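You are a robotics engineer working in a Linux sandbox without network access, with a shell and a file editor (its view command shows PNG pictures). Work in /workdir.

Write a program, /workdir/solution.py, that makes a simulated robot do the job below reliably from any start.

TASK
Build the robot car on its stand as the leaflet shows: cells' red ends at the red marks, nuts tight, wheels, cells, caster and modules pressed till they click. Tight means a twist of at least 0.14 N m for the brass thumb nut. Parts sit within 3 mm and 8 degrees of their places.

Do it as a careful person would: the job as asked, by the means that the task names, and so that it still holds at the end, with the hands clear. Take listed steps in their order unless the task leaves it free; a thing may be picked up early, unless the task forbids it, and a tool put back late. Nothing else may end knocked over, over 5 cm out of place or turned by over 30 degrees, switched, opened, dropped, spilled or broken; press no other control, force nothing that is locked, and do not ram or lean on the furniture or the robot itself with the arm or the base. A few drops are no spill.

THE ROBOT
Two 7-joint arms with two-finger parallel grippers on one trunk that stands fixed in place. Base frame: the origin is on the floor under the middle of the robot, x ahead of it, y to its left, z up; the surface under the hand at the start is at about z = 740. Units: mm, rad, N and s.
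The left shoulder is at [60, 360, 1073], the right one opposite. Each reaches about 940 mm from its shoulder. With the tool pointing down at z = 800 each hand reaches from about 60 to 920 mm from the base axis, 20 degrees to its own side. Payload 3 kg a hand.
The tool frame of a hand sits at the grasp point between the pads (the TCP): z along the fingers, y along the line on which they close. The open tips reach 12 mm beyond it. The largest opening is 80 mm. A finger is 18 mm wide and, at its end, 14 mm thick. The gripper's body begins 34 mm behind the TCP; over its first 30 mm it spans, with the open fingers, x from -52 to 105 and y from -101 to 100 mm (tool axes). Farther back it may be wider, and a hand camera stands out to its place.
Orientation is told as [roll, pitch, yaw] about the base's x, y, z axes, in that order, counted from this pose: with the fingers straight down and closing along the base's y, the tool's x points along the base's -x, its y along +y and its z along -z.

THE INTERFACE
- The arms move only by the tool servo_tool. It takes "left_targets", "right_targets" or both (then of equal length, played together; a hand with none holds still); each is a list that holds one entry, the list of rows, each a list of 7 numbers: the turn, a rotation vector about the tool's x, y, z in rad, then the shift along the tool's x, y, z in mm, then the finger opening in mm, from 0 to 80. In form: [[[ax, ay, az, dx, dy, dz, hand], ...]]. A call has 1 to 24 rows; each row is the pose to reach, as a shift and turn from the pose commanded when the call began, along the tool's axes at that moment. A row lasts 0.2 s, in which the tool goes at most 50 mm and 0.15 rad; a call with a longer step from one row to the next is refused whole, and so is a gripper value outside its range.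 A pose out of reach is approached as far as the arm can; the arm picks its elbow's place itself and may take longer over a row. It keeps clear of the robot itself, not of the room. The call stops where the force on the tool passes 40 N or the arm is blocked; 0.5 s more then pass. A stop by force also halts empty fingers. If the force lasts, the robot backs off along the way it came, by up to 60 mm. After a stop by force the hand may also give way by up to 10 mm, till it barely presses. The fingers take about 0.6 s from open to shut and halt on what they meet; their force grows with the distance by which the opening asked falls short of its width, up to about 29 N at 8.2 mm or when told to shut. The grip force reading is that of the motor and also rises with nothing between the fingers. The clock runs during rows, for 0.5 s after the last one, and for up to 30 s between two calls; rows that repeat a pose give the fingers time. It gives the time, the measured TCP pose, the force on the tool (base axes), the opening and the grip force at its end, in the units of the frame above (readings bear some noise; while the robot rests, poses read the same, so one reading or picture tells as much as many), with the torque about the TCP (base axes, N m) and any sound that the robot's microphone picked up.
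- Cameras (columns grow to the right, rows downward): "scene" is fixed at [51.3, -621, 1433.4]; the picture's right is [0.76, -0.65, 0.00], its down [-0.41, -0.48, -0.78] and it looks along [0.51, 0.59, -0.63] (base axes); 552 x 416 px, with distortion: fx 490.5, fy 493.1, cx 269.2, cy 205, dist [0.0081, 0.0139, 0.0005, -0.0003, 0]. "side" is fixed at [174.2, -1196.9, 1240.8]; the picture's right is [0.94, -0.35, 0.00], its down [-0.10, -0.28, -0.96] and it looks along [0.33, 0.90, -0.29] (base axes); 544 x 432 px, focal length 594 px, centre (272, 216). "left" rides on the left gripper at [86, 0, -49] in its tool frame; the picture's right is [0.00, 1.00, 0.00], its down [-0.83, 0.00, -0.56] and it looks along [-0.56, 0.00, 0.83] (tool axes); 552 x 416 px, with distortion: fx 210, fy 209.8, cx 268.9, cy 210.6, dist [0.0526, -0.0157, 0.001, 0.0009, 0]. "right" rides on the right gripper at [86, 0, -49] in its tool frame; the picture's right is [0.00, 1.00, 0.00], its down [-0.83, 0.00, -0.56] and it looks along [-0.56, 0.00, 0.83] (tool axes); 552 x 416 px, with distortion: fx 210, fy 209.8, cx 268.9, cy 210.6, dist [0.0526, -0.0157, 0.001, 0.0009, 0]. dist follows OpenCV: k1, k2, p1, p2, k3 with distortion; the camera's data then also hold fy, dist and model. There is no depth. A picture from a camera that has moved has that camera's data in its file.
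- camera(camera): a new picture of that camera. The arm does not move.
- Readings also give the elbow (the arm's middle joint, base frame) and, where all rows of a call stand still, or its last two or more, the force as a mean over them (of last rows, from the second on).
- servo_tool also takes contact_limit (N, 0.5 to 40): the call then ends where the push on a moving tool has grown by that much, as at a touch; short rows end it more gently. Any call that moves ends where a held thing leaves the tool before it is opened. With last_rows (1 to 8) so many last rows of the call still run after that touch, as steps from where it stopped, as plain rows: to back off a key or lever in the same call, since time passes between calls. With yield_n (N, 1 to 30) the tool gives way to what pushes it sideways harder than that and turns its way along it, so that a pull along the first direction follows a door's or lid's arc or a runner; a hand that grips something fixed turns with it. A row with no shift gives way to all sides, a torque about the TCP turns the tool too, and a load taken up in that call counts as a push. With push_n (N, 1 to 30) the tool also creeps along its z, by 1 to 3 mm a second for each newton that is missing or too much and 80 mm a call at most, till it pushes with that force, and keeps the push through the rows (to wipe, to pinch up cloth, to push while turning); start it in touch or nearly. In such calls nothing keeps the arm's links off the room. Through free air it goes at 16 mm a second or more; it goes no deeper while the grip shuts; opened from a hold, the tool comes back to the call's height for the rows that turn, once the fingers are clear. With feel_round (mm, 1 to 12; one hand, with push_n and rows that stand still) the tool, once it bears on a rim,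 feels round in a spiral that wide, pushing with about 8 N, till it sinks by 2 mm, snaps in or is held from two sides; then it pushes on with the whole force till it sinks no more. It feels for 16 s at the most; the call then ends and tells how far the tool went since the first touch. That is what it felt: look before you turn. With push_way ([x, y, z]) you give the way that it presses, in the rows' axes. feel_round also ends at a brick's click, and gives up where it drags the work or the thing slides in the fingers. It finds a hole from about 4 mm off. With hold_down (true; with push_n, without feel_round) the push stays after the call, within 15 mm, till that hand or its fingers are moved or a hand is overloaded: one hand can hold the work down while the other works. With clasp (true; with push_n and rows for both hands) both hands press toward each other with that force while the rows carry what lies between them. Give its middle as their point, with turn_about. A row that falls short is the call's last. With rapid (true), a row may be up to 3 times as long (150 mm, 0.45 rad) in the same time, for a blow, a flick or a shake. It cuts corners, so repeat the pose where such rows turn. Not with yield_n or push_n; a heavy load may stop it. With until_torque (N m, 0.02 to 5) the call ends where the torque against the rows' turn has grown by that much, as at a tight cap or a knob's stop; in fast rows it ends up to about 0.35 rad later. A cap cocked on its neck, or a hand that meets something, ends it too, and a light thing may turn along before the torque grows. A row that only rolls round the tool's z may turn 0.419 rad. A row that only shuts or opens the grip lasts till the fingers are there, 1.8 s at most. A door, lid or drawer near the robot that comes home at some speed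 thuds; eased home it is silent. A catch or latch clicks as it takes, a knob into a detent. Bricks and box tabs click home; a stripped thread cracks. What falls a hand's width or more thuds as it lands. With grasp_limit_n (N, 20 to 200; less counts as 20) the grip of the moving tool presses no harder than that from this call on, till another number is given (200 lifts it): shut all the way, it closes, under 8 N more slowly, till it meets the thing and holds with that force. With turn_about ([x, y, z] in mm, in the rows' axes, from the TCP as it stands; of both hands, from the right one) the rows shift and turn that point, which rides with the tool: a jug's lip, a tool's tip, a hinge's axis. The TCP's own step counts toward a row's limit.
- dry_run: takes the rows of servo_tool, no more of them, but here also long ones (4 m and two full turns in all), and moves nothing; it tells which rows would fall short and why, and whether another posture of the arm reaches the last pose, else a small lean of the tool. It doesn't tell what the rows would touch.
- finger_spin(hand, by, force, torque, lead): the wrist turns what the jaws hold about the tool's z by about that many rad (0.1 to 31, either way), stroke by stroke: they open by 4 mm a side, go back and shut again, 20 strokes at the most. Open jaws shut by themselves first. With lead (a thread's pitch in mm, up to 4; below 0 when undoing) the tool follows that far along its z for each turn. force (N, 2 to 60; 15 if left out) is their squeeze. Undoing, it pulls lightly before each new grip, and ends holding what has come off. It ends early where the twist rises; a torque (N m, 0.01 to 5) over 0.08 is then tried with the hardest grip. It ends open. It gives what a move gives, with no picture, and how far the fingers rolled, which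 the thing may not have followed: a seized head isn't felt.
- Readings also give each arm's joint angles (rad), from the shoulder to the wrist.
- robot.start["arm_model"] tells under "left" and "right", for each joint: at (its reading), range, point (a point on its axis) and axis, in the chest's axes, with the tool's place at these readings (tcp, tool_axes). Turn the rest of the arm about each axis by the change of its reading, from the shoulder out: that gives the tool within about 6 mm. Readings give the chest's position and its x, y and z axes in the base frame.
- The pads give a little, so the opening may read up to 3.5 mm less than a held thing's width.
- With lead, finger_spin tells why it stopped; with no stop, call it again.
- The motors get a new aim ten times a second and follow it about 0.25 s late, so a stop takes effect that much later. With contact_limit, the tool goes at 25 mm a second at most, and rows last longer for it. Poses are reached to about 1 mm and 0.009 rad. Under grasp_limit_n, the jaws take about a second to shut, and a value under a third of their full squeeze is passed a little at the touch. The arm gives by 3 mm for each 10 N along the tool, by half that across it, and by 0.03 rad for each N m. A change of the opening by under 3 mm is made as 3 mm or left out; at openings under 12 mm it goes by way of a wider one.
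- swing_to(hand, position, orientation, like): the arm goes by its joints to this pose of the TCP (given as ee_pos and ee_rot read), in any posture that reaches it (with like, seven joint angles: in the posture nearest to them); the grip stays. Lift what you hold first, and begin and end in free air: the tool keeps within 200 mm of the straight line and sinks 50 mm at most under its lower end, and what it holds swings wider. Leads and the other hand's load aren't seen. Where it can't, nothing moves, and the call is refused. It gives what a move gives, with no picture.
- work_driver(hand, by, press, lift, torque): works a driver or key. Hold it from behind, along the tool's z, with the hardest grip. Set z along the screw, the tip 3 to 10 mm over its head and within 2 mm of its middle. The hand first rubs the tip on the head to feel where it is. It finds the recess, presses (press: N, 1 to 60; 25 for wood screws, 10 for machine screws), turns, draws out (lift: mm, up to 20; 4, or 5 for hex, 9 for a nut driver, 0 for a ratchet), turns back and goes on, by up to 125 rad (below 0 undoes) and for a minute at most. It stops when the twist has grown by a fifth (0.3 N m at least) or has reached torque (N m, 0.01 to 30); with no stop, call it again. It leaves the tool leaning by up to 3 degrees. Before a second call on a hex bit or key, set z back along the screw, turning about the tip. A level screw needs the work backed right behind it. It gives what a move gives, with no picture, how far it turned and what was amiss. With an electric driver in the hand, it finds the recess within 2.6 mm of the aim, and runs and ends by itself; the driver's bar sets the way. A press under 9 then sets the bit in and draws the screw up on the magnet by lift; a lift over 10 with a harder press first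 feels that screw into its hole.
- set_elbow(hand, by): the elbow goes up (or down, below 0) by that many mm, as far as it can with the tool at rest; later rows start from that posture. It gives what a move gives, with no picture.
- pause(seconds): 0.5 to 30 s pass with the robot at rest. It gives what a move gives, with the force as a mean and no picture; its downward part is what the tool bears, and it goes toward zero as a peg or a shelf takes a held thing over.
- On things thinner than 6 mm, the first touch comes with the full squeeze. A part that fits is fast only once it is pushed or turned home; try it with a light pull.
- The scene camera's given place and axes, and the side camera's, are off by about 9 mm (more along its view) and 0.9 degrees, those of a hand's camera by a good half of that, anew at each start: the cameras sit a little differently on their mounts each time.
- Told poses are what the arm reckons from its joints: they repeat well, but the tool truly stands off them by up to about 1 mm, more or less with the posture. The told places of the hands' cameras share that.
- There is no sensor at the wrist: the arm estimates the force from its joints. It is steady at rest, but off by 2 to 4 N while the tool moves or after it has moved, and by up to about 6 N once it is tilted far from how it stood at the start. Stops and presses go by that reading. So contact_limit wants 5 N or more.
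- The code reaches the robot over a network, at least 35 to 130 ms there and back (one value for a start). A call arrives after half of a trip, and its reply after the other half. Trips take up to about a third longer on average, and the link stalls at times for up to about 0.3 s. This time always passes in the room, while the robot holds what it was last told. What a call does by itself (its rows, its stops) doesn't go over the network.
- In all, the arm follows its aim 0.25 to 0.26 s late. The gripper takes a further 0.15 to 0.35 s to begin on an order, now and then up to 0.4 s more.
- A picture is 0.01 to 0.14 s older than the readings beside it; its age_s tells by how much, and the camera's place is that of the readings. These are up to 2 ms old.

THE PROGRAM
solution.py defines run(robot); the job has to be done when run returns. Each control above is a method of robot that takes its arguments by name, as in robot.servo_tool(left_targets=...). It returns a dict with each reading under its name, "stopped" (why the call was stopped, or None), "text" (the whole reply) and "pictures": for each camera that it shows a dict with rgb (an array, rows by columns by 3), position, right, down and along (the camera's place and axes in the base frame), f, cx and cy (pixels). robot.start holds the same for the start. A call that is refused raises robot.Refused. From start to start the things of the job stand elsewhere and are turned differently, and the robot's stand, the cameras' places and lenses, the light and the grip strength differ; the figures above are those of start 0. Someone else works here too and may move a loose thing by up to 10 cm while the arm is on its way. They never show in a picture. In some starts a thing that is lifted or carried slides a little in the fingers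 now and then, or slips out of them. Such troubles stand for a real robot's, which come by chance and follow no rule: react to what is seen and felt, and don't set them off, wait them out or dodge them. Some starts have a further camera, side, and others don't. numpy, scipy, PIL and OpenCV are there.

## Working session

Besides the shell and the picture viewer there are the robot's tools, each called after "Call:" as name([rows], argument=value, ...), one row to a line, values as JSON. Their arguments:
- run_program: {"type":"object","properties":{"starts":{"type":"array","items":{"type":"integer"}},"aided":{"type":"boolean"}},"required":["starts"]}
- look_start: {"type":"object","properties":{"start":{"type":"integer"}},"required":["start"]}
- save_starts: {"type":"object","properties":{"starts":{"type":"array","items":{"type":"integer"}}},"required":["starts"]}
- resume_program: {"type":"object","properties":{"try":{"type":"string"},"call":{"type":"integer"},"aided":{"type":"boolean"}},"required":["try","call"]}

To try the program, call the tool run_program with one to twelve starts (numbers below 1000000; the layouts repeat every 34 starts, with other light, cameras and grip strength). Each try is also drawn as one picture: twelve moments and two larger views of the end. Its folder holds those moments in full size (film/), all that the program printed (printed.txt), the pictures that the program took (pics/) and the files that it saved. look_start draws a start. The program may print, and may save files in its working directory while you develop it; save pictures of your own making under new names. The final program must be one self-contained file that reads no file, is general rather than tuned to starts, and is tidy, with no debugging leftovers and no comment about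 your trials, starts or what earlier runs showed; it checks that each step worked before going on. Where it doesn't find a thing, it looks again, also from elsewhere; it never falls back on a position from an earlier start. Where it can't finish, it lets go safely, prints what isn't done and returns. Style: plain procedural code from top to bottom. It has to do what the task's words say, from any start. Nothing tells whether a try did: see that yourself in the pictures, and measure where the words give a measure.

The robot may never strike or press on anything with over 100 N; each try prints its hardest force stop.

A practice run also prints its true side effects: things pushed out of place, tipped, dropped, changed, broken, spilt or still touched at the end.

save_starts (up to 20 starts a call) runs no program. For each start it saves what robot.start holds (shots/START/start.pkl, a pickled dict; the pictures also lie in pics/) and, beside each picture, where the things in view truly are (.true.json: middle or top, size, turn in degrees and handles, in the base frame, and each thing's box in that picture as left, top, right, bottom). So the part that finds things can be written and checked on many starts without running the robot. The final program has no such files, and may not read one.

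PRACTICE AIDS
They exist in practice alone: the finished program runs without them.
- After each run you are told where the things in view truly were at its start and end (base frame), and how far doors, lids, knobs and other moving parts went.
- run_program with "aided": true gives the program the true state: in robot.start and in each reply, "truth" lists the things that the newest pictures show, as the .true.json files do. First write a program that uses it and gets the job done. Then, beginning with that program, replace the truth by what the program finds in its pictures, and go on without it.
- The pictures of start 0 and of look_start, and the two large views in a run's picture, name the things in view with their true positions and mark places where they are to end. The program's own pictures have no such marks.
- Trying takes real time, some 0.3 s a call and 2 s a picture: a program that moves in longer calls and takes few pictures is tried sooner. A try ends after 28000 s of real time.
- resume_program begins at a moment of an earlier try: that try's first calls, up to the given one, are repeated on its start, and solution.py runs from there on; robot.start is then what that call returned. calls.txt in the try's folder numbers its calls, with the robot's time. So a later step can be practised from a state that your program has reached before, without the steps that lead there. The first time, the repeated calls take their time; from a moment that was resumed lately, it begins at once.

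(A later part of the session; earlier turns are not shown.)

View /workdir/v/a.png

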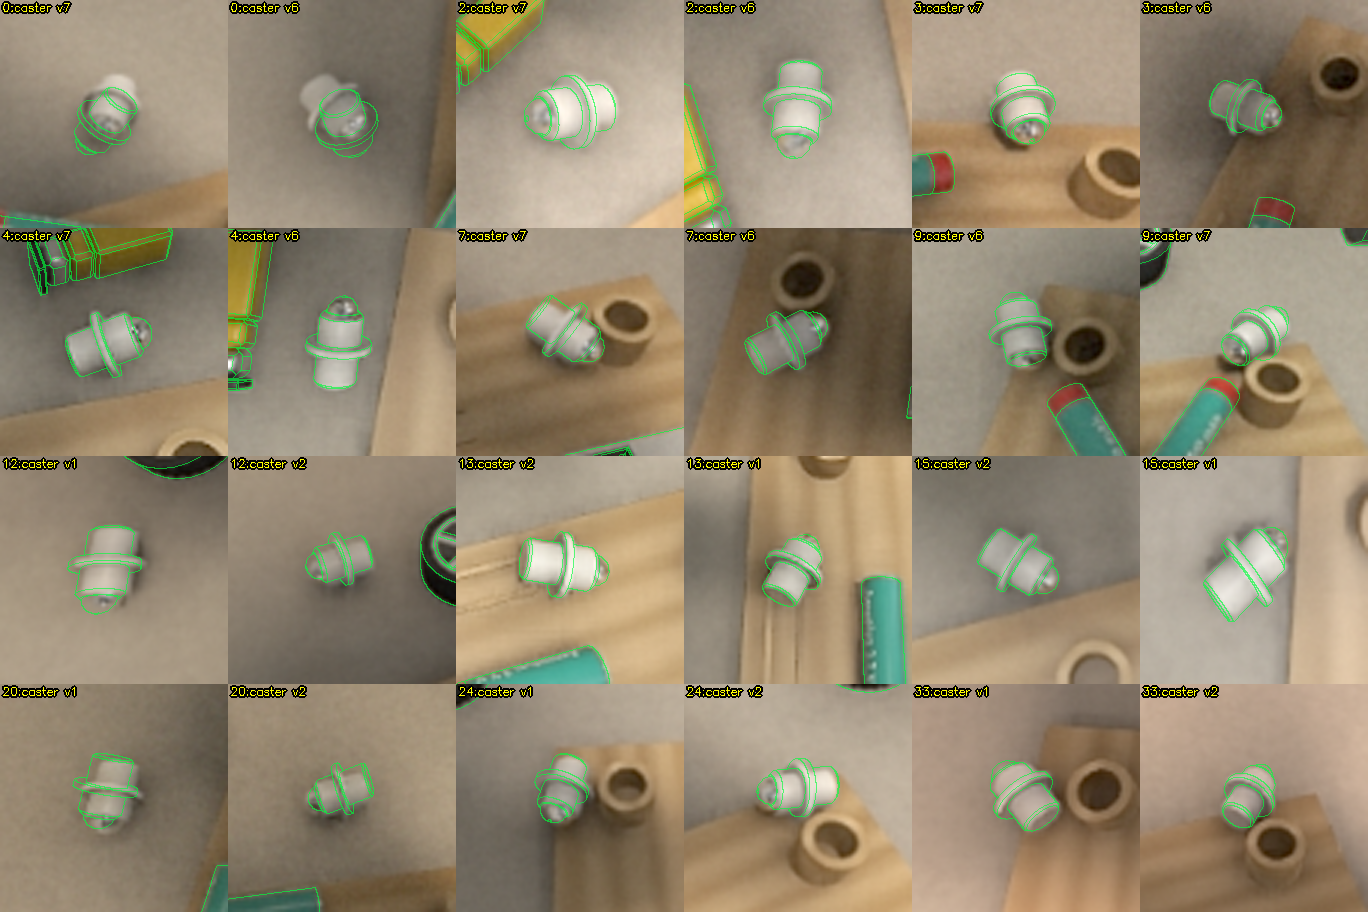

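```bash
cd /workdir; wc -l src/*.py dev/*.py; cat mk.sh; cat src/a_geom.py src/b_steps.py
```

```text
Models final in src/b_models.py. Finger model + nominal mount N gives camera mount to .3mm/.2deg (needs good init; sigma>3 diverges). Told camera vs told tool differ ~1mm in base frame.
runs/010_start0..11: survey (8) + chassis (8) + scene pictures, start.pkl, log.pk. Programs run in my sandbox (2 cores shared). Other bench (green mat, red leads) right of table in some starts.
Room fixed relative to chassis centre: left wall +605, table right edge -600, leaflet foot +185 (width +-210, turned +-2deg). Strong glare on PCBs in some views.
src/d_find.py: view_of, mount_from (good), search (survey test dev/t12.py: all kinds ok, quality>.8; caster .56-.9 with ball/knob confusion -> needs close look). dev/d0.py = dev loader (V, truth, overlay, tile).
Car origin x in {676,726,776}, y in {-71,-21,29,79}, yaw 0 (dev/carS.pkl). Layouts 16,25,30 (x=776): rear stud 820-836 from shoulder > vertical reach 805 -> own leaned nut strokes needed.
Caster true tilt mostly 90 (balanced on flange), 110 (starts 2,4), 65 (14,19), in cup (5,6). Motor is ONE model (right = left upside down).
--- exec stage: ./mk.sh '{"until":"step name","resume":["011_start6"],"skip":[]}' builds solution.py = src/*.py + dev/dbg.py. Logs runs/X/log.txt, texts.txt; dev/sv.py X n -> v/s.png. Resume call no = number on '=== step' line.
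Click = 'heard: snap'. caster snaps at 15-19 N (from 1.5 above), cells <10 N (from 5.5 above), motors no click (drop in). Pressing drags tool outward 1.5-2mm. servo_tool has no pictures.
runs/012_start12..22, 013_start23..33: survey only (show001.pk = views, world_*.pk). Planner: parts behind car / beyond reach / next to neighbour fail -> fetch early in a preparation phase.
   144 src/a_geom.py
   150 src/b_models.py
    29 src/b_steps.py
   186 src/c_render.py
   252 src/d_find.py
   172 src/e_arm.py
   215 src/f_plan.py
   120 src/g_move.py
   123 src/h_track.py
   200 src/i_job.py
    30 dev/base0.py
    52 dev/d0.py
    68 dev/dbg.py
    58 dev/exp1.py
    31 dev/exp2.py
    22 dev/geo.py
    61 dev/kin0.py
    17 dev/mosaic.py
    85 dev/pm.py
    10 dev/sheet.py
     7 dev/sheet2.py
    23 dev/sv.py
    12 dev/t1.py
    11 dev/t10.py
     8 dev/t11.py
    29 dev/t12.py
     7 dev/t13.py
     9 dev/t14.py
    10 dev/t15.py
     8 dev/t16.py
    17 dev/t17.py
     5 dev/t18.py
    14 dev/t19.py
    17 dev/t2.py
    22 dev/t20.py
    11 dev/t21.py
    13 dev/t22.py
    23 dev/t3.py
    27 dev/t4.py
    14 dev/t5.py
    13 dev/t6.py
    13 dev/t7.py
     9 dev/t8.py
    18 dev/t9.py
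   111 dev/vt.py
     4 dev/zoom.py
  2480 total
#!/bin/bash
cd /workdir; cat src/*.py dev/dbg.py > solution.py; [ -n "$1" ] && echo "$1" > dev/config.json; python -m py_compile solution.py && cat dev/config.json
import functools
import itertools

import cv2
import numpy as np
from scipy.linalg import block_diag
from scipy.spatial import ConvexHull, cKDTree
from scipy.spatial.transform import Rotation

TABLE = 740.0
X, Y, Z = np.eye(3)


# ---------------------------------------------------------------- poses

def frame(place=(0, 0, 0), turn=(0, 0, 0)):
    """A 4 x 4 pose from a place and a rotation (matrix or rotation vector)."""
    pose = np.eye(4)
    pose[:3, :3] = turn if np.ndim(turn) == 2 else cv2.Rodrigues(np.array(turn, float))[0]
    pose[:3, 3] = place
    return pose


def shift(x=0.0, y=0.0, z=0.0):
    return frame((x, y, z))


def spin(axis, degrees):
    return frame(turn=np.radians(degrees) * np.asarray(axis, float))


def inverse(pose):
    return frame(-pose[:3, :3].T @ pose[:3, 3], pose[:3, :3].T)


def carry(pose, points):
    return np.asarray(points) @ pose[:3, :3].T + pose[:3, 3]


def turn_of(pose):
    return Rotation.from_matrix(pose[:3, :3]).as_rotvec()


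def heading(vector):
    return float(np.degrees(np.arctan2(vector[1], vector[0])))


def length(vector):
    return float(np.linalg.norm(vector))


def cross_matrix(v):
    return np.array([[0, -v[2], v[1]], [v[2], 0, -v[0]], [-v[1], v[0], 0.0]])


def adjoint(pose):
    """Maps a small move (shift, turn) from a pose's own axes to its parent's."""
    turn = pose[:3, :3]
    return np.block([[turn, cross_matrix(pose[:3, 3]) @ turn], [np.zeros((3, 3)), turn]])


# ---------------------------------------------------------------- convex solids

def solid(normals, reach, faces, low, high, colour):
    normals = np.array(normals, float)
    size = np.linalg.norm(normals, axis=1)
    return {"normals": normals / size[:, None], "reach": np.array(reach) / size, "faces": np.array(faces),
            "corners": np.array(list(itertools.product(*zip(low, high))), float), "colour": colour}


def box(xs, ys, zs, colour, bevel=0.0, cuts=()):
    """A box. All edges may be bevelled; a cut (normal, depth) chamfers one edge."""
    low, high = np.sort([xs, ys, zs]).T
    normals = [X, Y, Z, -X, -Y, -Z]
    depths = [0.0] * 6
    if bevel:
        cuts = [(a + b, bevel) for a, b in itertools.combinations(normals, 2) if a @ b == 0]
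    for normal, depth in cuts:
        normals.append(np.array(normal, float))
        depths.append(depth)
    reach = [np.maximum(n * low, n * high).sum() - d for n, d in zip(normals, depths)]
    return solid(normals, reach, range(len(normals)), low, high, colour)


def lathe(profile, colour, sides=20, smooth=False):
    """A convex body of revolution about z, from (radius, z) pairs going upward."""
    angles = np.arange(sides) * 2 * np.pi / sides
    fit = (2 + np.cos(np.pi / sides)) / 3
    normals, reach, faces = [-Z, Z], [-profile[0][1], profile[-1][1]], [0, 1]
    for k, ((r0, z0), (r1, z1)) in enumerate(zip(profile, profile[1:])):
        normals += [(np.cos(a) * (z1 - z0), np.sin(a) * (z1 - z0), (r0 - r1) * fit) for a in angles]
        reach += [(r0 * (z1 - z0) + z0 * (r0 - r1)) * fit] * sides
        faces += [2 if smooth else 2 + k] * sides
    r = max(radius for radius, _ in profile)
    return solid(normals, reach, faces, (-r, -r, profile[0][1]), (r, r, profile[-1][1]), colour)


def rod(radius, z0, z1, colour, sides=20):
    return lathe([(radius, z0), (radius, z1)], colour, sides)


def ball(radius, colour):
    angles = np.radians(np.linspace(-80, 80, 7))
    return lathe(list(zip(radius * 1.015 * np.cos(angles), radius * 1.015 * np.sin(angles))), colour, 14, True)


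def placed(pose, body):
    normals = body["normals"] @ pose[:3, :3].T
    return dict(body, normals=normals, reach=body["reach"] + normals @ pose[:3, 3], corners=carry(pose, body["corners"]))


def socket(x, y, half_x, half_y, wall, z0, z1, colour, chamfer):
    """Four walls round a pocket, chamfered on the inside."""
    walls = []
    for s in (1, -1):
        walls.append(box((x + s * half_x, x + s * (half_x + wall)), (y - half_y - wall, y + half_y + wall), (z0, z1),
                         colour, cuts=[((-s, 0, 1), chamfer)]))
        walls.append(box((x - half_x - wall, x + half_x + wall), (y + s * half_y, y + s * (half_y + wall)), (z0, z1),
                         colour, cuts=[((0, -s, 1), chamfer)]))
    return walls


def hull(points, colour):
    planes = np.unique(ConvexHull(points).equations.round(4), axis=0)
    return dict(solid(planes[:, :3], -planes[:, 3], range(len(planes)), (0, 0, 0), (0, 0, 0), colour), corners=np.array(points, float))


def depth_in(body, points):
    """How far points lie outside a solid; below 0 inside."""
    return (points @ body["normals"].T - body["reach"]).max(-1)


def skin(model, spacing):
    """Points all over the surface of a model."""
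    points = []
    for body in model:
        low, high = body["corners"].min(0), body["corners"].max(0)
        grid = np.stack(np.meshgrid(*[np.linspace(a, b, 2 + int((b - a) / spacing)) for a, b in zip(low, high)]), -1).reshape(-1, 3)
        middle = (low + high) / 2
        rays = grid[((grid == low) | (grid == high)).any(1)] - middle
        points.append(middle + rays / (rays @ body["normals"].T / (body["reach"] - body["normals"] @ middle)).max(1)[:, None])
    points = np.concatenate(points)
    buried = np.any([depth_in(body, points) < -0.3 for body in model], 0)
    return points[~buried]


# ---------------------------------------------------------------- the leaflet

def leaflet_steps():
    """Each part with what it goes onto, its seat there, the way and depth it goes in, and how far short of home the hand lets go."""
    def step(name, kind, host, seat, depth, short=0.0, way=-Z, **more):
        return dict(more, name=name, kind=kind, host=host, seat=seat, depth=depth, short=short, way=way)

    return [
        step("caster", "caster", "chassis", shift(-86.9), 15, 1.0, home=spin(X, 66)),
        step("left cell", "cell", "chassis", shift(6.15, 12.5, 9.4), 9, 5.5),
        step("right cell", "cell", "chassis", shift(6.15, -12.5, 9.4), 9, 10.0, rolls=(10, 15, 20)),
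        step("left motor", "motor", "chassis", shift(12.25, 39.25, 11.2), 18, 4.0),
        step("right motor", "motor", "chassis", shift(12.25, -39.25, 11.2) @ spin(X, 180), 18, 4.0, home=spin(X, 180)),
        step("left wheel", "wheel", "left motor", shift(21.05, 14.25) @ ALONG_Y, 10, way=-Y, rolls=(0, 8, -8, 16, -16), home=spin(X, 90)),
        step("right wheel", "wheel", "right motor", shift(21.05, 14.25) @ ALONG_Y, 10, way=Y, rolls=(0, 8, -8, 16, -16), home=spin(X, 90)),
        step("deck", "deck", "chassis", shift(z=POST), 17.4),
        step("front nut", "nut", "deck", shift(-50, 0, DECK), 13.8),
        step("rear nut", "nut", "deck", shift(50, 0, DECK), 13.8),
        step("servo", "servo", "deck", shift(-78.7, 0, DECK), 5.4),
        step("controller", "controller", "deck", shift(-0.4, 0, DECK), 4),
        step("radio", "radio", "deck", shift(-3.3, 39.9, DECK), 5.4),
        step("buzzer", "buzzer", "deck", shift(-3.3, -39.9, DECK), 5.4),
        step("left lamp", "lamp", "deck", shift(-99.3, 19.8, DECK), 5.4),
        step("right lamp", "lamp", "deck", shift(-99.3, -19.8, DECK), 5.4),
        step("driver", "driver", "controller", shift(-6, 0, 6), 8.3),
        step("sonar", "sonar", "servo", shift(z=29), 4.9),
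    ]
```

```bash
cd /workdir; cat src/b_models.py src/c_render.py
```

```text
# ---------------------------------------------------------------- the things
# A part's axes are the car's once it is fitted: x to the rear, y to the robot's left, z up.
# The car's origin lies on the chassis plate, midway between its studs. Colours are told against the table's.

BLACK, WHITE, SILVER, WOOD = (0.22, 0.24, 0.27), (1.1, 1.18, 1.28), (0.95, 1.02, 1.1), (1.0, 0.78, 0.52)
RED, ORANGE, YELLOW, BRASS = (0.95, 0.27, 0.29), (1.3, 0.68, 0.39), (1.15, 0.98, 0.3), (0.9, 0.73, 0.24)
GREEN, TEAL, PURPLE = (0.22, 0.48, 0.35), (0.27, 0.85, 0.86), (0.58, 0.4, 0.85)
NAVY, BLUE = (0.3, 0.47, 1.15), (0.28, 0.54, 0.98)
ALONG_X, ALONG_Y = spin(Y, 90), spin(X, -90)
PLATE, POST, DECK = 26.6, 22.9, 3.6


def chassis_model():
    model = [box((-107.7, 60.5), (-51.7, 51.7), (-2.4, 0), BLUE), placed(shift(-86.9), rod(9.7, -1, 0.03, BLACK, 24)),
             box((-29, 41.3), (-25.1, 25.1), (0, 0.3), BLACK), box((-29, 41.3), (-2.3, 2.3), (0, 9.75), BLACK)]
    model += socket(6.15, 0, 32.2, 22.2, 3, 0, 9.8, BLACK, 0.8)
    for s in (1, -1):
        model += [box((50 * s - 5.25, 50 * s + 5.25), (-19.7, 19.7), (0, POST), BLUE),
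                  placed(shift(50 * s), lathe([(2.3, POST), (2.3, 38.8), (1.5, 40.3)], SILVER, 12, True)),
                  box((-107.7, -22.3), (51.7 * s, 49.6 * s), (0, 9.1), BLUE), box((29, 37), (51.7 * s, 49.15 * s), (0, 8.4), BLUE),
                  box((-21.8, -9.8), (11.2 * s, 13.8 * s), (0, 0.4), RED), box((-17.1, -14.5), (6.5 * s, 18.5 * s), (0, 0.41), RED),
                  box((-33.25, -29.1), (4.5 * s, 20.5 * s), (0, 9.65), RED)]
        for end, d in ((-22.3, 1), (46.7, -1)):
            legs = (end + 0.05 * d, end + 8.6 * d)
            model += [box((end, end + 2.55 * d), (26.85 * s, 51.7 * s), (0, 18.1), BLUE, cuts=[((d, 0, 1), 1.3)]),
                      box(legs, (26.85 * s, 29.4 * s), (0, 18.1), BLUE, cuts=[((0, s, 1), 1.3)]),
                      box(legs, (51.7 * s, 49.15 * s), (0, 18.1), BLUE, cuts=[((0, -s, 1), 1.3)])]
        model += [box((-116.1, -109.6), (22.7 * s, 38.3 * s), (-PLATE, 1.5), WOOD), box((62.2, 68.8), (22.7 * s, 38.3 * s), (-PLATE, 1.5), WOOD),
                  box((-61.8, -34.3), (52.3 * s, 60.4 * s), (-PLATE, 1.5), WOOD), box((-109.5, 62.1), (22.7 * s, 37.9 * s), (-PLATE, -2.6), WOOD),
                  box((-60.5, -34.6), (60.4 * s, 85.9 * s), (-PLATE, 2 - PLATE), SILVER)]
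    return model


def deck_model():
    model = [box((-108.5, 60.5), (-29, 29), (0, DECK), WHITE), box((-19.2, 38.4), (-52.2, 52.2), (0.01, DECK - 0.01), WHITE)]
    model += [placed(shift(x), rod(2.85, 1, DECK + 0.03, BLACK, 16)) for x in (-50, 50)]
    for end, d in ((-35.8, 1), (35, -1)):
        model.append(box((end, end + 2 * d), (-29, 29), (DECK, 7.6), WHITE))
        model += [box((end + 0.05 * d, end + 10.5 * d), (29 * s, 27 * s), (DECK, 7.6), WHITE) for s in (1, -1)]
    for x, y, half_x, half_y in ((-78.7, 0, 6.2, 11.7), (-99.3, 19.8, 6.2, 6.2), (-99.3, -19.8, 6.2, 6.2),
                                 (-3.3, 39.9, 9.15, 5.15), (-3.3, -39.9, 7.2, 7.2)):
        model += socket(x, y, half_x, half_y, 2.05, DECK, 9, BLACK, 1.2)
    return model


def board_model():
    """The wooden board with the caster's cup, in the axes of the deck that lies on it."""
    cup = [rod(14.8, -12, 8, WOOD), rod(10, 0, 8.03, BLACK)]
    return [box((-123, 75), (-60, 149), (-18, -12), WOOD)] + [placed(shift(36, 112), body) for body in cup]


def wheel_model():
    face = [rod(21.7, 18, 19.3, WHITE, 30), rod(19.9, 18, 19.35, BLACK, 30), rod(6, 18, 19.6, RED)]
    spokes = [placed(spin(Z, 72 * k), box((3, 20.5), (-2, 2), (18, 19.4), WHITE)) for k in range(5)]
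    return [rod(28.85, 0, 19.2, BLACK, 30)] + face + spokes


@functools.cache
def finger_models(opening):
    def slab(rows, colour):
        return hull([(s * x, opening / 2 + y, z) for x, ys, z in rows for y in ys for s in (1, -1)], colour)

    finger = [slab([(8.7, (0, 9.4), -5.45), (8.7, (0, 9.4), 9.3), (5.7, (0, 9.4), 12.3)], BLACK),
              slab([(8.9, (9.4, 14.05), -5.8), (8.9, (9.4, 14.05), 9.3), (5.9, (9.4, 14.05), 12.3)], WHITE),
              slab([(8.9, (7.95, 15.55), -5.8), (10.15, (17.7, 25.4), -22.75)], WHITE),
              box((-10.15, 10.15), (opening / 2 + 11.8, opening / 2 + 25.4), (-42, -22.8), WHITE)]
    return finger + [placed(spin(Z, 180), body) for body in finger]


MODELS = {
    "chassis": chassis_model(),
    "deck": deck_model(),
    "board": board_model(),
    "leaflet": [hull([(x, y, z) for x, z in ((0, 0), (150, 260), (170, 0)) for y in (-212, 212)], WHITE)],
    "motor": [box((-4.8, 31.9), (-9.5, 9.5), (-11.2, 11.2), YELLOW, 1.5), box((-16.1, -5.1), (-8.4, 8.4), (-10.3, 10.3), YELLOW, 2),
              box((-27.7, -16.3), (-8.3, 8.3), (-10, 10), SILVER, 3), box((-31.9, -28.4), (-9.3, 9.3), (-11.2, 11.2), BLACK, 0.6),
              placed(shift(21.05) @ ALONG_Y, rod(2.55, 9.5, 23.5, WHITE, 12))],
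    "wheel": wheel_model(),
    "caster": [rod(13.9, 0, 2.9, WHITE, 24), lathe([(8.95, 2.9), (8.95, 15.6), (8, 16.6)], WHITE),
               lathe([(7.4, -12.5), (9.35, -10.5), (9.35, 0)], WHITE), placed(shift(z=-12), ball(6.7, SILVER))],
    "cell": [placed(ALONG_X, body) for body in (rod(8.9, -22.4, 32, TEAL), rod(8.9, -31.2, -22.4, RED), rod(3, -32.6, -31.2, SILVER, 12))],
    "nut": [rod(10.65, 3.8, 14, BRASS), rod(6.55, 0, 3.8, BRASS), rod(2.75, 13, 14.05, BLACK, 12)],
    "servo": [box((-6, 6), (-11.45, 11.45), (0, 22.7), NAVY, 0.4), box((-5.9, 5.9), (-15.5, 15.5), (16, 17.9), NAVY),
              rod(5.25, 22.7, 26.8, WHITE), box((-8.3, 8.3), (-10.5, 10.5), (26.9, 29), WHITE)]
             + socket(0, 0, 6.25, 8.4, 2.25, 26.8, 33.9, WHITE, 1.3),
    "controller": [box((-33.3, 33.3), (-26.3, 26.3), (0, 4.1), BLACK), box((-33.3, 33.3), (-26.3, 26.3), (4.1, 6), GREEN),
                   box((20.1, 32.8), (-0.3, 11.8), (6, 13.5), SILVER, 0.5), placed(shift(27.1, -14.1), rod(2.7, 6, 12.5, NAVY, 12)),
                   placed(shift(-5.9) @ spin(Z, 45), box((-6, 6), (-6, 6), (6, 7.2), BLACK))]
                  + socket(-6, 22, 21.3, 2.25, 2.1, 6, 14.3, BLACK, 1.2) + socket(-6, -22, 13.3, 2.25, 2.1, 6, 14.3, BLACK, 1.2),
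    "driver": [box((-24, 24), (-25.8, 25.8), (7.9, 9.4), RED), box((-21, 21), (20, 24), (0, 7.9), BLACK),
               box((-13, 13), (-24, -20), (0, 7.9), BLACK), box((-7.6, 12.1), (-10.1, 10.1), (9.4, 13.4), BLACK)]
              + [box((-7.65, 12.15), (y - 0.73, y + 0.73), (9.4, 25.3), BLACK) for y in np.linspace(-10.1, 10.1, 6)]
              + [box((-22.7, -14.6), (9.5 * s, 20.4 * s), (9.4, 18.5), BLUE, 0.5) for s in (1, -1)],
    "radio": [box((-8.8, 8.8), (-5, 5), (0, 7), BLACK), box((-9, 9), (-0.7, 0.7), (7, 32.8), PURPLE), box((-6.9, 6.9), (-3.15, 3.15), (9.3, 22.8), SILVER)],
    "buzzer": [box((-6.9, 6.9), (-6.9, 6.9), (0, 6.9), BLACK), lathe([(6.8, 6.9), (6.8, 18), (5.8, 18.95)], BLACK), rod(5.25, 18, 19.05, WHITE)],
    "lamp": [box((-5.95, 5.95), (-5.95, 5.95), (0, 20.9), ORANGE, 0.4), placed(shift(-6.75, 0, 14.45), ball(4.55, WHITE))],
    "sonar": [box((-5.8, 5.8), (-7.9, 7.9), (0, 8), BLACK), box((3.6, 5.3), (-22.45, 22.45), (8, 28.9), BLUE)]
             + [placed(shift(0, y, 18.4) @ ALONG_X, rod(8, -8.3, 3.6, SILVER)) for y in (13, -13)],
}
SKINS = {kind: skin(model, 8 if kind in ("board", "leaflet") else 3) for kind, model in MODELS.items()}

# The colour that gives a kind away, and the ways it can rest: each with the turn after which it looks the same, and how odd it is.
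LEVEL, OVER = np.eye(4), spin(X, 180)
KINDS = {
    "chassis": (BLUE, [(LEVEL, 360, 0)]),
    "deck": (WHITE, [(LEVEL, 360, 0)]),
    "motor": (YELLOW, [(LEVEL, 360, 0), (OVER, 360, 0), (spin(X, 90), 360, 0.1), (spin(Y, -15) @ spin(X, -90), 360, 0.15)]),
    "controller": (GREEN, [(LEVEL, 360, 0)]),
    "driver": (RED, [(LEVEL, 360, 0)]),
    "wheel": (BLACK, [(LEVEL, 72, 0), (OVER, 1, 0.25), (spin(X, 90), 360, 0.25)]),
    "cell": (TEAL, [(LEVEL, 360, 0)]),
    "sonar": (BLUE, [(spin(Y, -90), 360, 0), (spin(Y, 91.4), 360, 0.03), (LEVEL, 360, 0.05)]),
    "servo": (NAVY, [(spin(Y, 84.7), 360, 0), (LEVEL, 180, 0.05), (spin(X, 76), 360, 0.1), (OVER, 180, 0.1)]),
    "lamp": (ORANGE, [(spin(X, 90), 360, 0), (spin(X, -90), 360, 0), (spin(Y, 90), 360, 0.03), (spin(Y, -70), 360, 0.08), (LEVEL, 360, 0.05)]),
    "radio": (PURPLE, [(spin(X, 96.7), 360, 0), (LEVEL, 180, 0.05)]),
    "nut": (BRASS, [(LEVEL, 1, 0), (OVER, 1, 0.1), (spin(X, 90), 360, 0.1)]),
    "buzzer": (BLACK, [(spin(X, 90), 360, 0), (LEVEL, 90, 0.05)]),
    "caster": (WHITE, [(spin(X, 90), 360, 0), (spin(X, 110), 360, 0), (spin(X, 66), 360, 0), (LEVEL, 1, 0), (OVER, 1, 0.1)]),
}
ROUND = {"caster": Z, "cell": X, "wheel": Z, "nut": Z}
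ASKEW = ("cell", "caster")
SYMMETRY = {"servo": 180, "radio": 180, "buzzer": 90}


def same_twin(kind, pose, like):
    """Of the poses in which a part looks the same, the one nearest to another."""
    if kind in ROUND:
        turn = Rotation.from_matrix((inverse(pose) @ like)[:3, :3]).as_quat()
        return pose @ spin(ROUND[kind], np.degrees(2 * np.arctan2(turn[:3] @ ROUND[kind], turn[3])))
    return max((pose @ spin(Z, turn) for turn in range(0, 360, SYMMETRY.get(kind, 360))), key=lambda twin: (twin * like)[:3, :3].sum())


def gap_between(kind, pose, other):
    """The most that any point of a part moves from one pose to another."""
    points = SKINS[kind][::5]
    return np.linalg.norm(carry(same_twin(kind, pose, other), points) - carry(other, points), axis=1).max()


def angle_between(kind, pose, other):
    return np.degrees(length(turn_of(same_twin(kind, pose, other) @ inverse(other))))


def tilt_between(kind, pose, other):
    """By how many degrees a part must be tipped to rest in one way instead of the other."""
    if kind in ROUND:
        return abs(np.diff(np.degrees(np.arccos(np.clip([pose[2, :3] @ ROUND[kind], other[2, :3] @ ROUND[kind]], -1, 1))))[0])
    turns = range(0, 360, SYMMETRY.get(kind, 360))
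    return np.degrees(np.arccos(min(1, max(max(-1, (pose @ spin(Z, turn))[2, :3] @ other[2, :3]) for turn in turns))))

# ---------------------------------------------------------------- drawing models into pictures

SUBPIXELS = np.array([(-0.375, -0.125), (0.125, -0.375), (0.375, 0.125), (-0.125, 0.375)])
LENSES = {}


def lens_of(picture):
    """The lens matrix, its distortion and the rays through four spots of each pixel."""
    matrix = np.array([[picture["f"], 0, picture["cx"]], [0, picture.get("fy", picture["f"]), picture["cy"]], [0, 0, 1.0]])
    dist = np.array(picture.get("dist", np.zeros(5)), float)
    key = matrix.tobytes() + dist.tobytes()
    if key not in LENSES:
        rows, columns = picture["rgb"].shape[:2]
        spots = np.mgrid[:rows, :columns][::-1].transpose(1, 2, 0)[None] + SUBPIXELS[:, None, None]
        flat = cv2.undistortPoints(spots.reshape(-1, 1, 2), matrix, dist).reshape(4, rows, columns, 2)
        rays = np.stack([flat[..., 0], flat[..., 1], np.ones(flat.shape[:3])]).astype(np.float32)
        LENSES[key] = {"matrix": matrix, "dist": dist, "rays": rays, "size": np.array([columns, rows])}
    return LENSES[key]


def project(lens, points):
    """Pixels of points given in the camera's axes."""
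    points = np.atleast_2d(points)
    flat = np.clip(points[:, :2] / np.maximum(points[:, 2:], 1.0), -1.6, 1.6)
    square = np.minimum((flat ** 2).sum(1, keepdims=True), 2.6)
    k1, k2, p1, p2 = lens["dist"][:4]
    bent = flat * (1 + k1 * square + k2 * square ** 2 + 2 * flat @ [[p2], [p1]]) + square * [p2, p1]
    return bent * lens["matrix"].diagonal()[:2] + lens["matrix"][:2, 2]


def window_of(lens, points, margin):
    """The part of the picture that holds these points: left, top, right, bottom."""
    pixels = project(lens, points)
    low = np.clip(pixels.min(0) - margin, 0, lens["size"])
    high = np.clip(pixels.max(0) + margin + 1, 0, lens["size"])
    return np.r_[low, high].astype(int)


def crop(image, window):
    return image[window[1]:window[3], window[0]:window[2]]


def corners_of(model):
    return np.concatenate([body["corners"] for body in model])


def middle_of(model):
    corners = corners_of(model)
    return (corners.min(0) + corners.max(0)) / 2


def draw(lens, items, window, spots=4):
    """Ray-casts items (model, pose in the camera's axes). Gives each spot's face and nearness, and the faces."""
    rays = lens["rays"][:, :spots, window[1]:window[3], window[0]:window[2]]
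    near = np.zeros(rays.shape[1:], np.float32)
    label = np.zeros(rays.shape[1:], np.int32)
    owners, colours = [-1], [(1, 1, 1)]
    for index, (model, pose) in enumerate(items):
        for body in model:
            faces = len(owners) + body["faces"]
            owners += [index] * (body["faces"][-1] + 1)
            colours += [body["colour"]] * (body["faces"][-1] + 1)
            corners = carry(pose, body["corners"])
            bounds = window_of(lens, corners, 2 + 0.01 * (window[2] - window[0])) - np.tile(window[:2], 2)
            x0, y0, x1, y1 = np.clip(bounds, 0, np.tile(window[2:] - window[:2], 2))
            if x1 <= x0 or y1 <= y0 or corners[:, 2].max() < 5:
                continue
            turned = body["normals"] @ pose[:3, :3].T
            reach = body["reach"] + turned @ pose[:3, 3] + 1e-6
            front = reach < 0
            if not front.any():
                continue
            slopes = (turned / reach[:, None]).astype(np.float32)
            part = rays[:, :, y0:y1, x0:x1].reshape(3, -1)
            entries = slopes[front] @ part
            entry = entries.min(0)
            hit = np.flatnonzero(entry > np.maximum((slopes[~front] @ part).max(0), near[:, y0:y1, x0:x1].ravel()))
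            where = np.unravel_index(hit, (spots, y1 - y0, x1 - x0))
            near[:, y0:y1, x0:x1][where] = entry[hit]
            label[:, y0:y1, x0:x1][where] = faces[front][entries[:, hit].argmin(0)]
    return {"label": label, "near": near, "owners": np.array(owners), "colours": np.array(colours, np.float32), "rays": rays}


def blur(image, sigma):
    return cv2.GaussianBlur(image, (0, 0), sigma, borderType=cv2.BORDER_REPLICATE)


def paint(seen, drawing, sigma):
    """The drawing with each face in the colours that the picture has there."""
    label = drawing["label"]
    count = len(drawing["owners"])
    top, bottom = label.max(0).astype(np.float32), label.min(0).astype(np.float32)
    kernel = np.ones((3, 3), np.uint8)
    weight = np.where(cv2.dilate(top, kernel) == cv2.erode(bottom, kernel), 1, np.where(top == bottom, 0.15, 0.02))
    weighted = np.dstack([seen * weight[..., None], weight]).astype(np.float32)
    sums = np.stack([np.bincount(label.ravel(), np.tile(weighted[..., k].ravel(), len(label)), count) for k in range(4)], 1)
    sums /= len(label)
    kinds = np.unique(np.c_[drawing["owners"], drawing["colours"]], axis=0, return_inverse=True)[1].ravel()
    pooled = np.stack([np.bincount(kinds, sums[:, k]) for k in range(4)], 1)[kinds]
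    pooled += 0.5 * np.c_[drawing["colours"] * np.median(seen, (0, 1)), np.ones(count)]
    means = (sums[:, :3] + 1.5 * pooled[:, :3] / pooled[:, 3:]) / (sums[:, 3:] + 1.5)
    painted = np.zeros_like(seen)
    shares = np.bincount(label.ravel(), minlength=count)
    large = shares > 60 * len(label)
    for plane in label:
        painted += np.where(large[:, None], 0, means).astype(np.float32)[plane] / len(label)
    for face in np.flatnonzero(large):
        cover = (label == face).mean(0, dtype=np.float32)
        x, y, w, h = cv2.boundingRect((cover > 0).astype(np.uint8))
        cover = cover[y:y + h, x:x + w, None]
        span = 2 * int(1.3 * sigma) + 1
        local = cv2.blur(cv2.blur(weighted[y:y + h, x:x + w] * cover, (span, span)), (span, span))
        painted[y:y + h, x:x + w] += cover * (local[..., :3] + 0.01 * means[face]) / (local[..., 3:] + 0.01)
    return painted


def slopes_of(image):
    return [cv2.Sobel(image, -1, dx, 1 - dx, scale=0.125) for dx in (1, 0)]


def edge_terms(view, items, sigma):
    """Compares the first item with the picture along its edges; the other items may hide it.

    Gives the normal equations of a small move in the camera's axes and of the model's growth along its own,
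    and the sums of agreeing and of all edges.
    """
    lens = view["lens"]
    window = window_of(lens, carry(items[0][1], corners_of(items[0][0])), 6 + 4 * sigma)
    if min(window[2:] - window[:2]) < 8:
        return np.zeros((9, 9)), np.zeros(9), 0.0, 0.0
    seen = crop(view["rgb"], window)
    drawing = draw(lens, items, window, 4 if sigma < 1.5 else 1)
    painted = blur(paint(seen, drawing, 3 + 2 * sigma), 0.75)
    seen_band, model_band = (blur(image, sigma) - blur(image, 2 * sigma + 1) for image in (seen, painted))
    slopes, seen_slopes = slopes_of(model_band), slopes_of(seen_band)
    model_power, seen_power, common = (blur((a[0] * b[0] + a[1] * b[1]) @ np.ones(3, np.float32), 1.5 + sigma)
                                       for a, b in ((slopes, slopes), (seen_slopes, seen_slopes), (slopes, seen_slopes)))
    floor = (1.6 / sigma) ** 2
    agreement = common / np.sqrt((model_power + 0.1 * floor) * (seen_power + 0.1 * floor))
    weight = np.clip(0.4 + 0.6 * agreement, 0.15, 1) ** 2 / (0.5 * (model_power + seen_power) + floor)

    kernel = np.ones((2 * int(1.5 + sigma) + 1,) * 2, np.uint8)
    faces, near = drawing["label"][0], drawing["near"][0]
    own = cv2.dilate(np.where(drawing["owners"][faces] == 0, near, 0), kernel)
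    edges = cv2.morphologyEx(faces.astype(np.float32), cv2.MORPH_GRADIENT, kernel) > 0
    at = np.nonzero(edges & crop(view["open"], window) & (own > 0) & (own >= cv2.dilate(near, kernel)))
    x, y, w = drawing["rays"][0, 0][at], drawing["rays"][1, 0][at], own[at]
    flow_x = lens["matrix"][0, 0] * np.stack([w, 0 * w, -x * w, -x * y, 1 + x * x, -y], 1)
    flow_y = lens["matrix"][1, 1] * np.stack([0 * w, w, -y * w, -1 - y * y, x * y, x], 1)
    rows = -(slopes[0][at][:, :, None] * flow_x[:, None] + slopes[1][at][:, :, None] * flow_y[:, None])
    model, pose = items[0]
    outward = (carry(inverse(pose), np.stack([x / w, y / w, 1 / w], 1)) - middle_of(model)) * 2 / np.ptp(corners_of(model), axis=0)
    rows = np.concatenate([rows, rows[..., :3] @ pose[:3, :3] * outward[:, None]], 2)
    scaled = (rows * weight[at][:, None, None]).reshape(-1, 9)
    shown = model_power[at] / (model_power[at] + floor)
    return (scaled.T @ rows.reshape(-1, 9), scaled.T @ (seen_band - model_band)[at].ravel(),
            float((shown * agreement[at]).sum()), float(shown.sum()))


def items_in(view, model, pose, others):
    to_camera = inverse(view["camera"])
    return [(m, to_camera @ p) for m, p in [(model, pose), *others]] + view["hand"]


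def fit(model, pose, views, slack, sigmas, others=(), axes=np.eye(3), prior=None):
    """Moves a model till its edges lie on the pictures'. Gives its pose and how well they agree (0 to 1).

    slack tells how far it is likely to be off the prior pose: along the axes in mm, then about them in degrees.
    """
    prior = pose if prior is None else prior
    middle = middle_of(model)
    firmness = 1 / np.r_[slack[:3], np.radians(slack[3:]), [0.25] * 3] ** 2
    for sigma in sigmas:
        pivot = frame(carry(pose, middle), axes)
        off = np.r_[(pivot[:3, 3] - carry(prior, middle)) @ axes, turn_of(pose @ inverse(prior)) @ axes, 0, 0, 0]
        matrix, vector, agreeing, shown = np.diag(firmness), -firmness * off, 0.0, 0.0
        for view in views:
            terms = edge_terms(view, items_in(view, model, pose, others), sigma)
            change = block_diag(adjoint(inverse(view["camera"]) @ pivot), np.eye(3))
            matrix += 0.1 * change.T @ terms[0] @ change
            vector += 0.13 * change.T @ terms[1]
            agreeing, shown = agreeing + terms[2], shown + terms[3]
        step = np.linalg.solve(matrix, vector)
        pose = pivot @ frame(step[:3], step[3:6]) @ inverse(pivot) @ pose
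    return pose, agreeing / (shown + 10)
```

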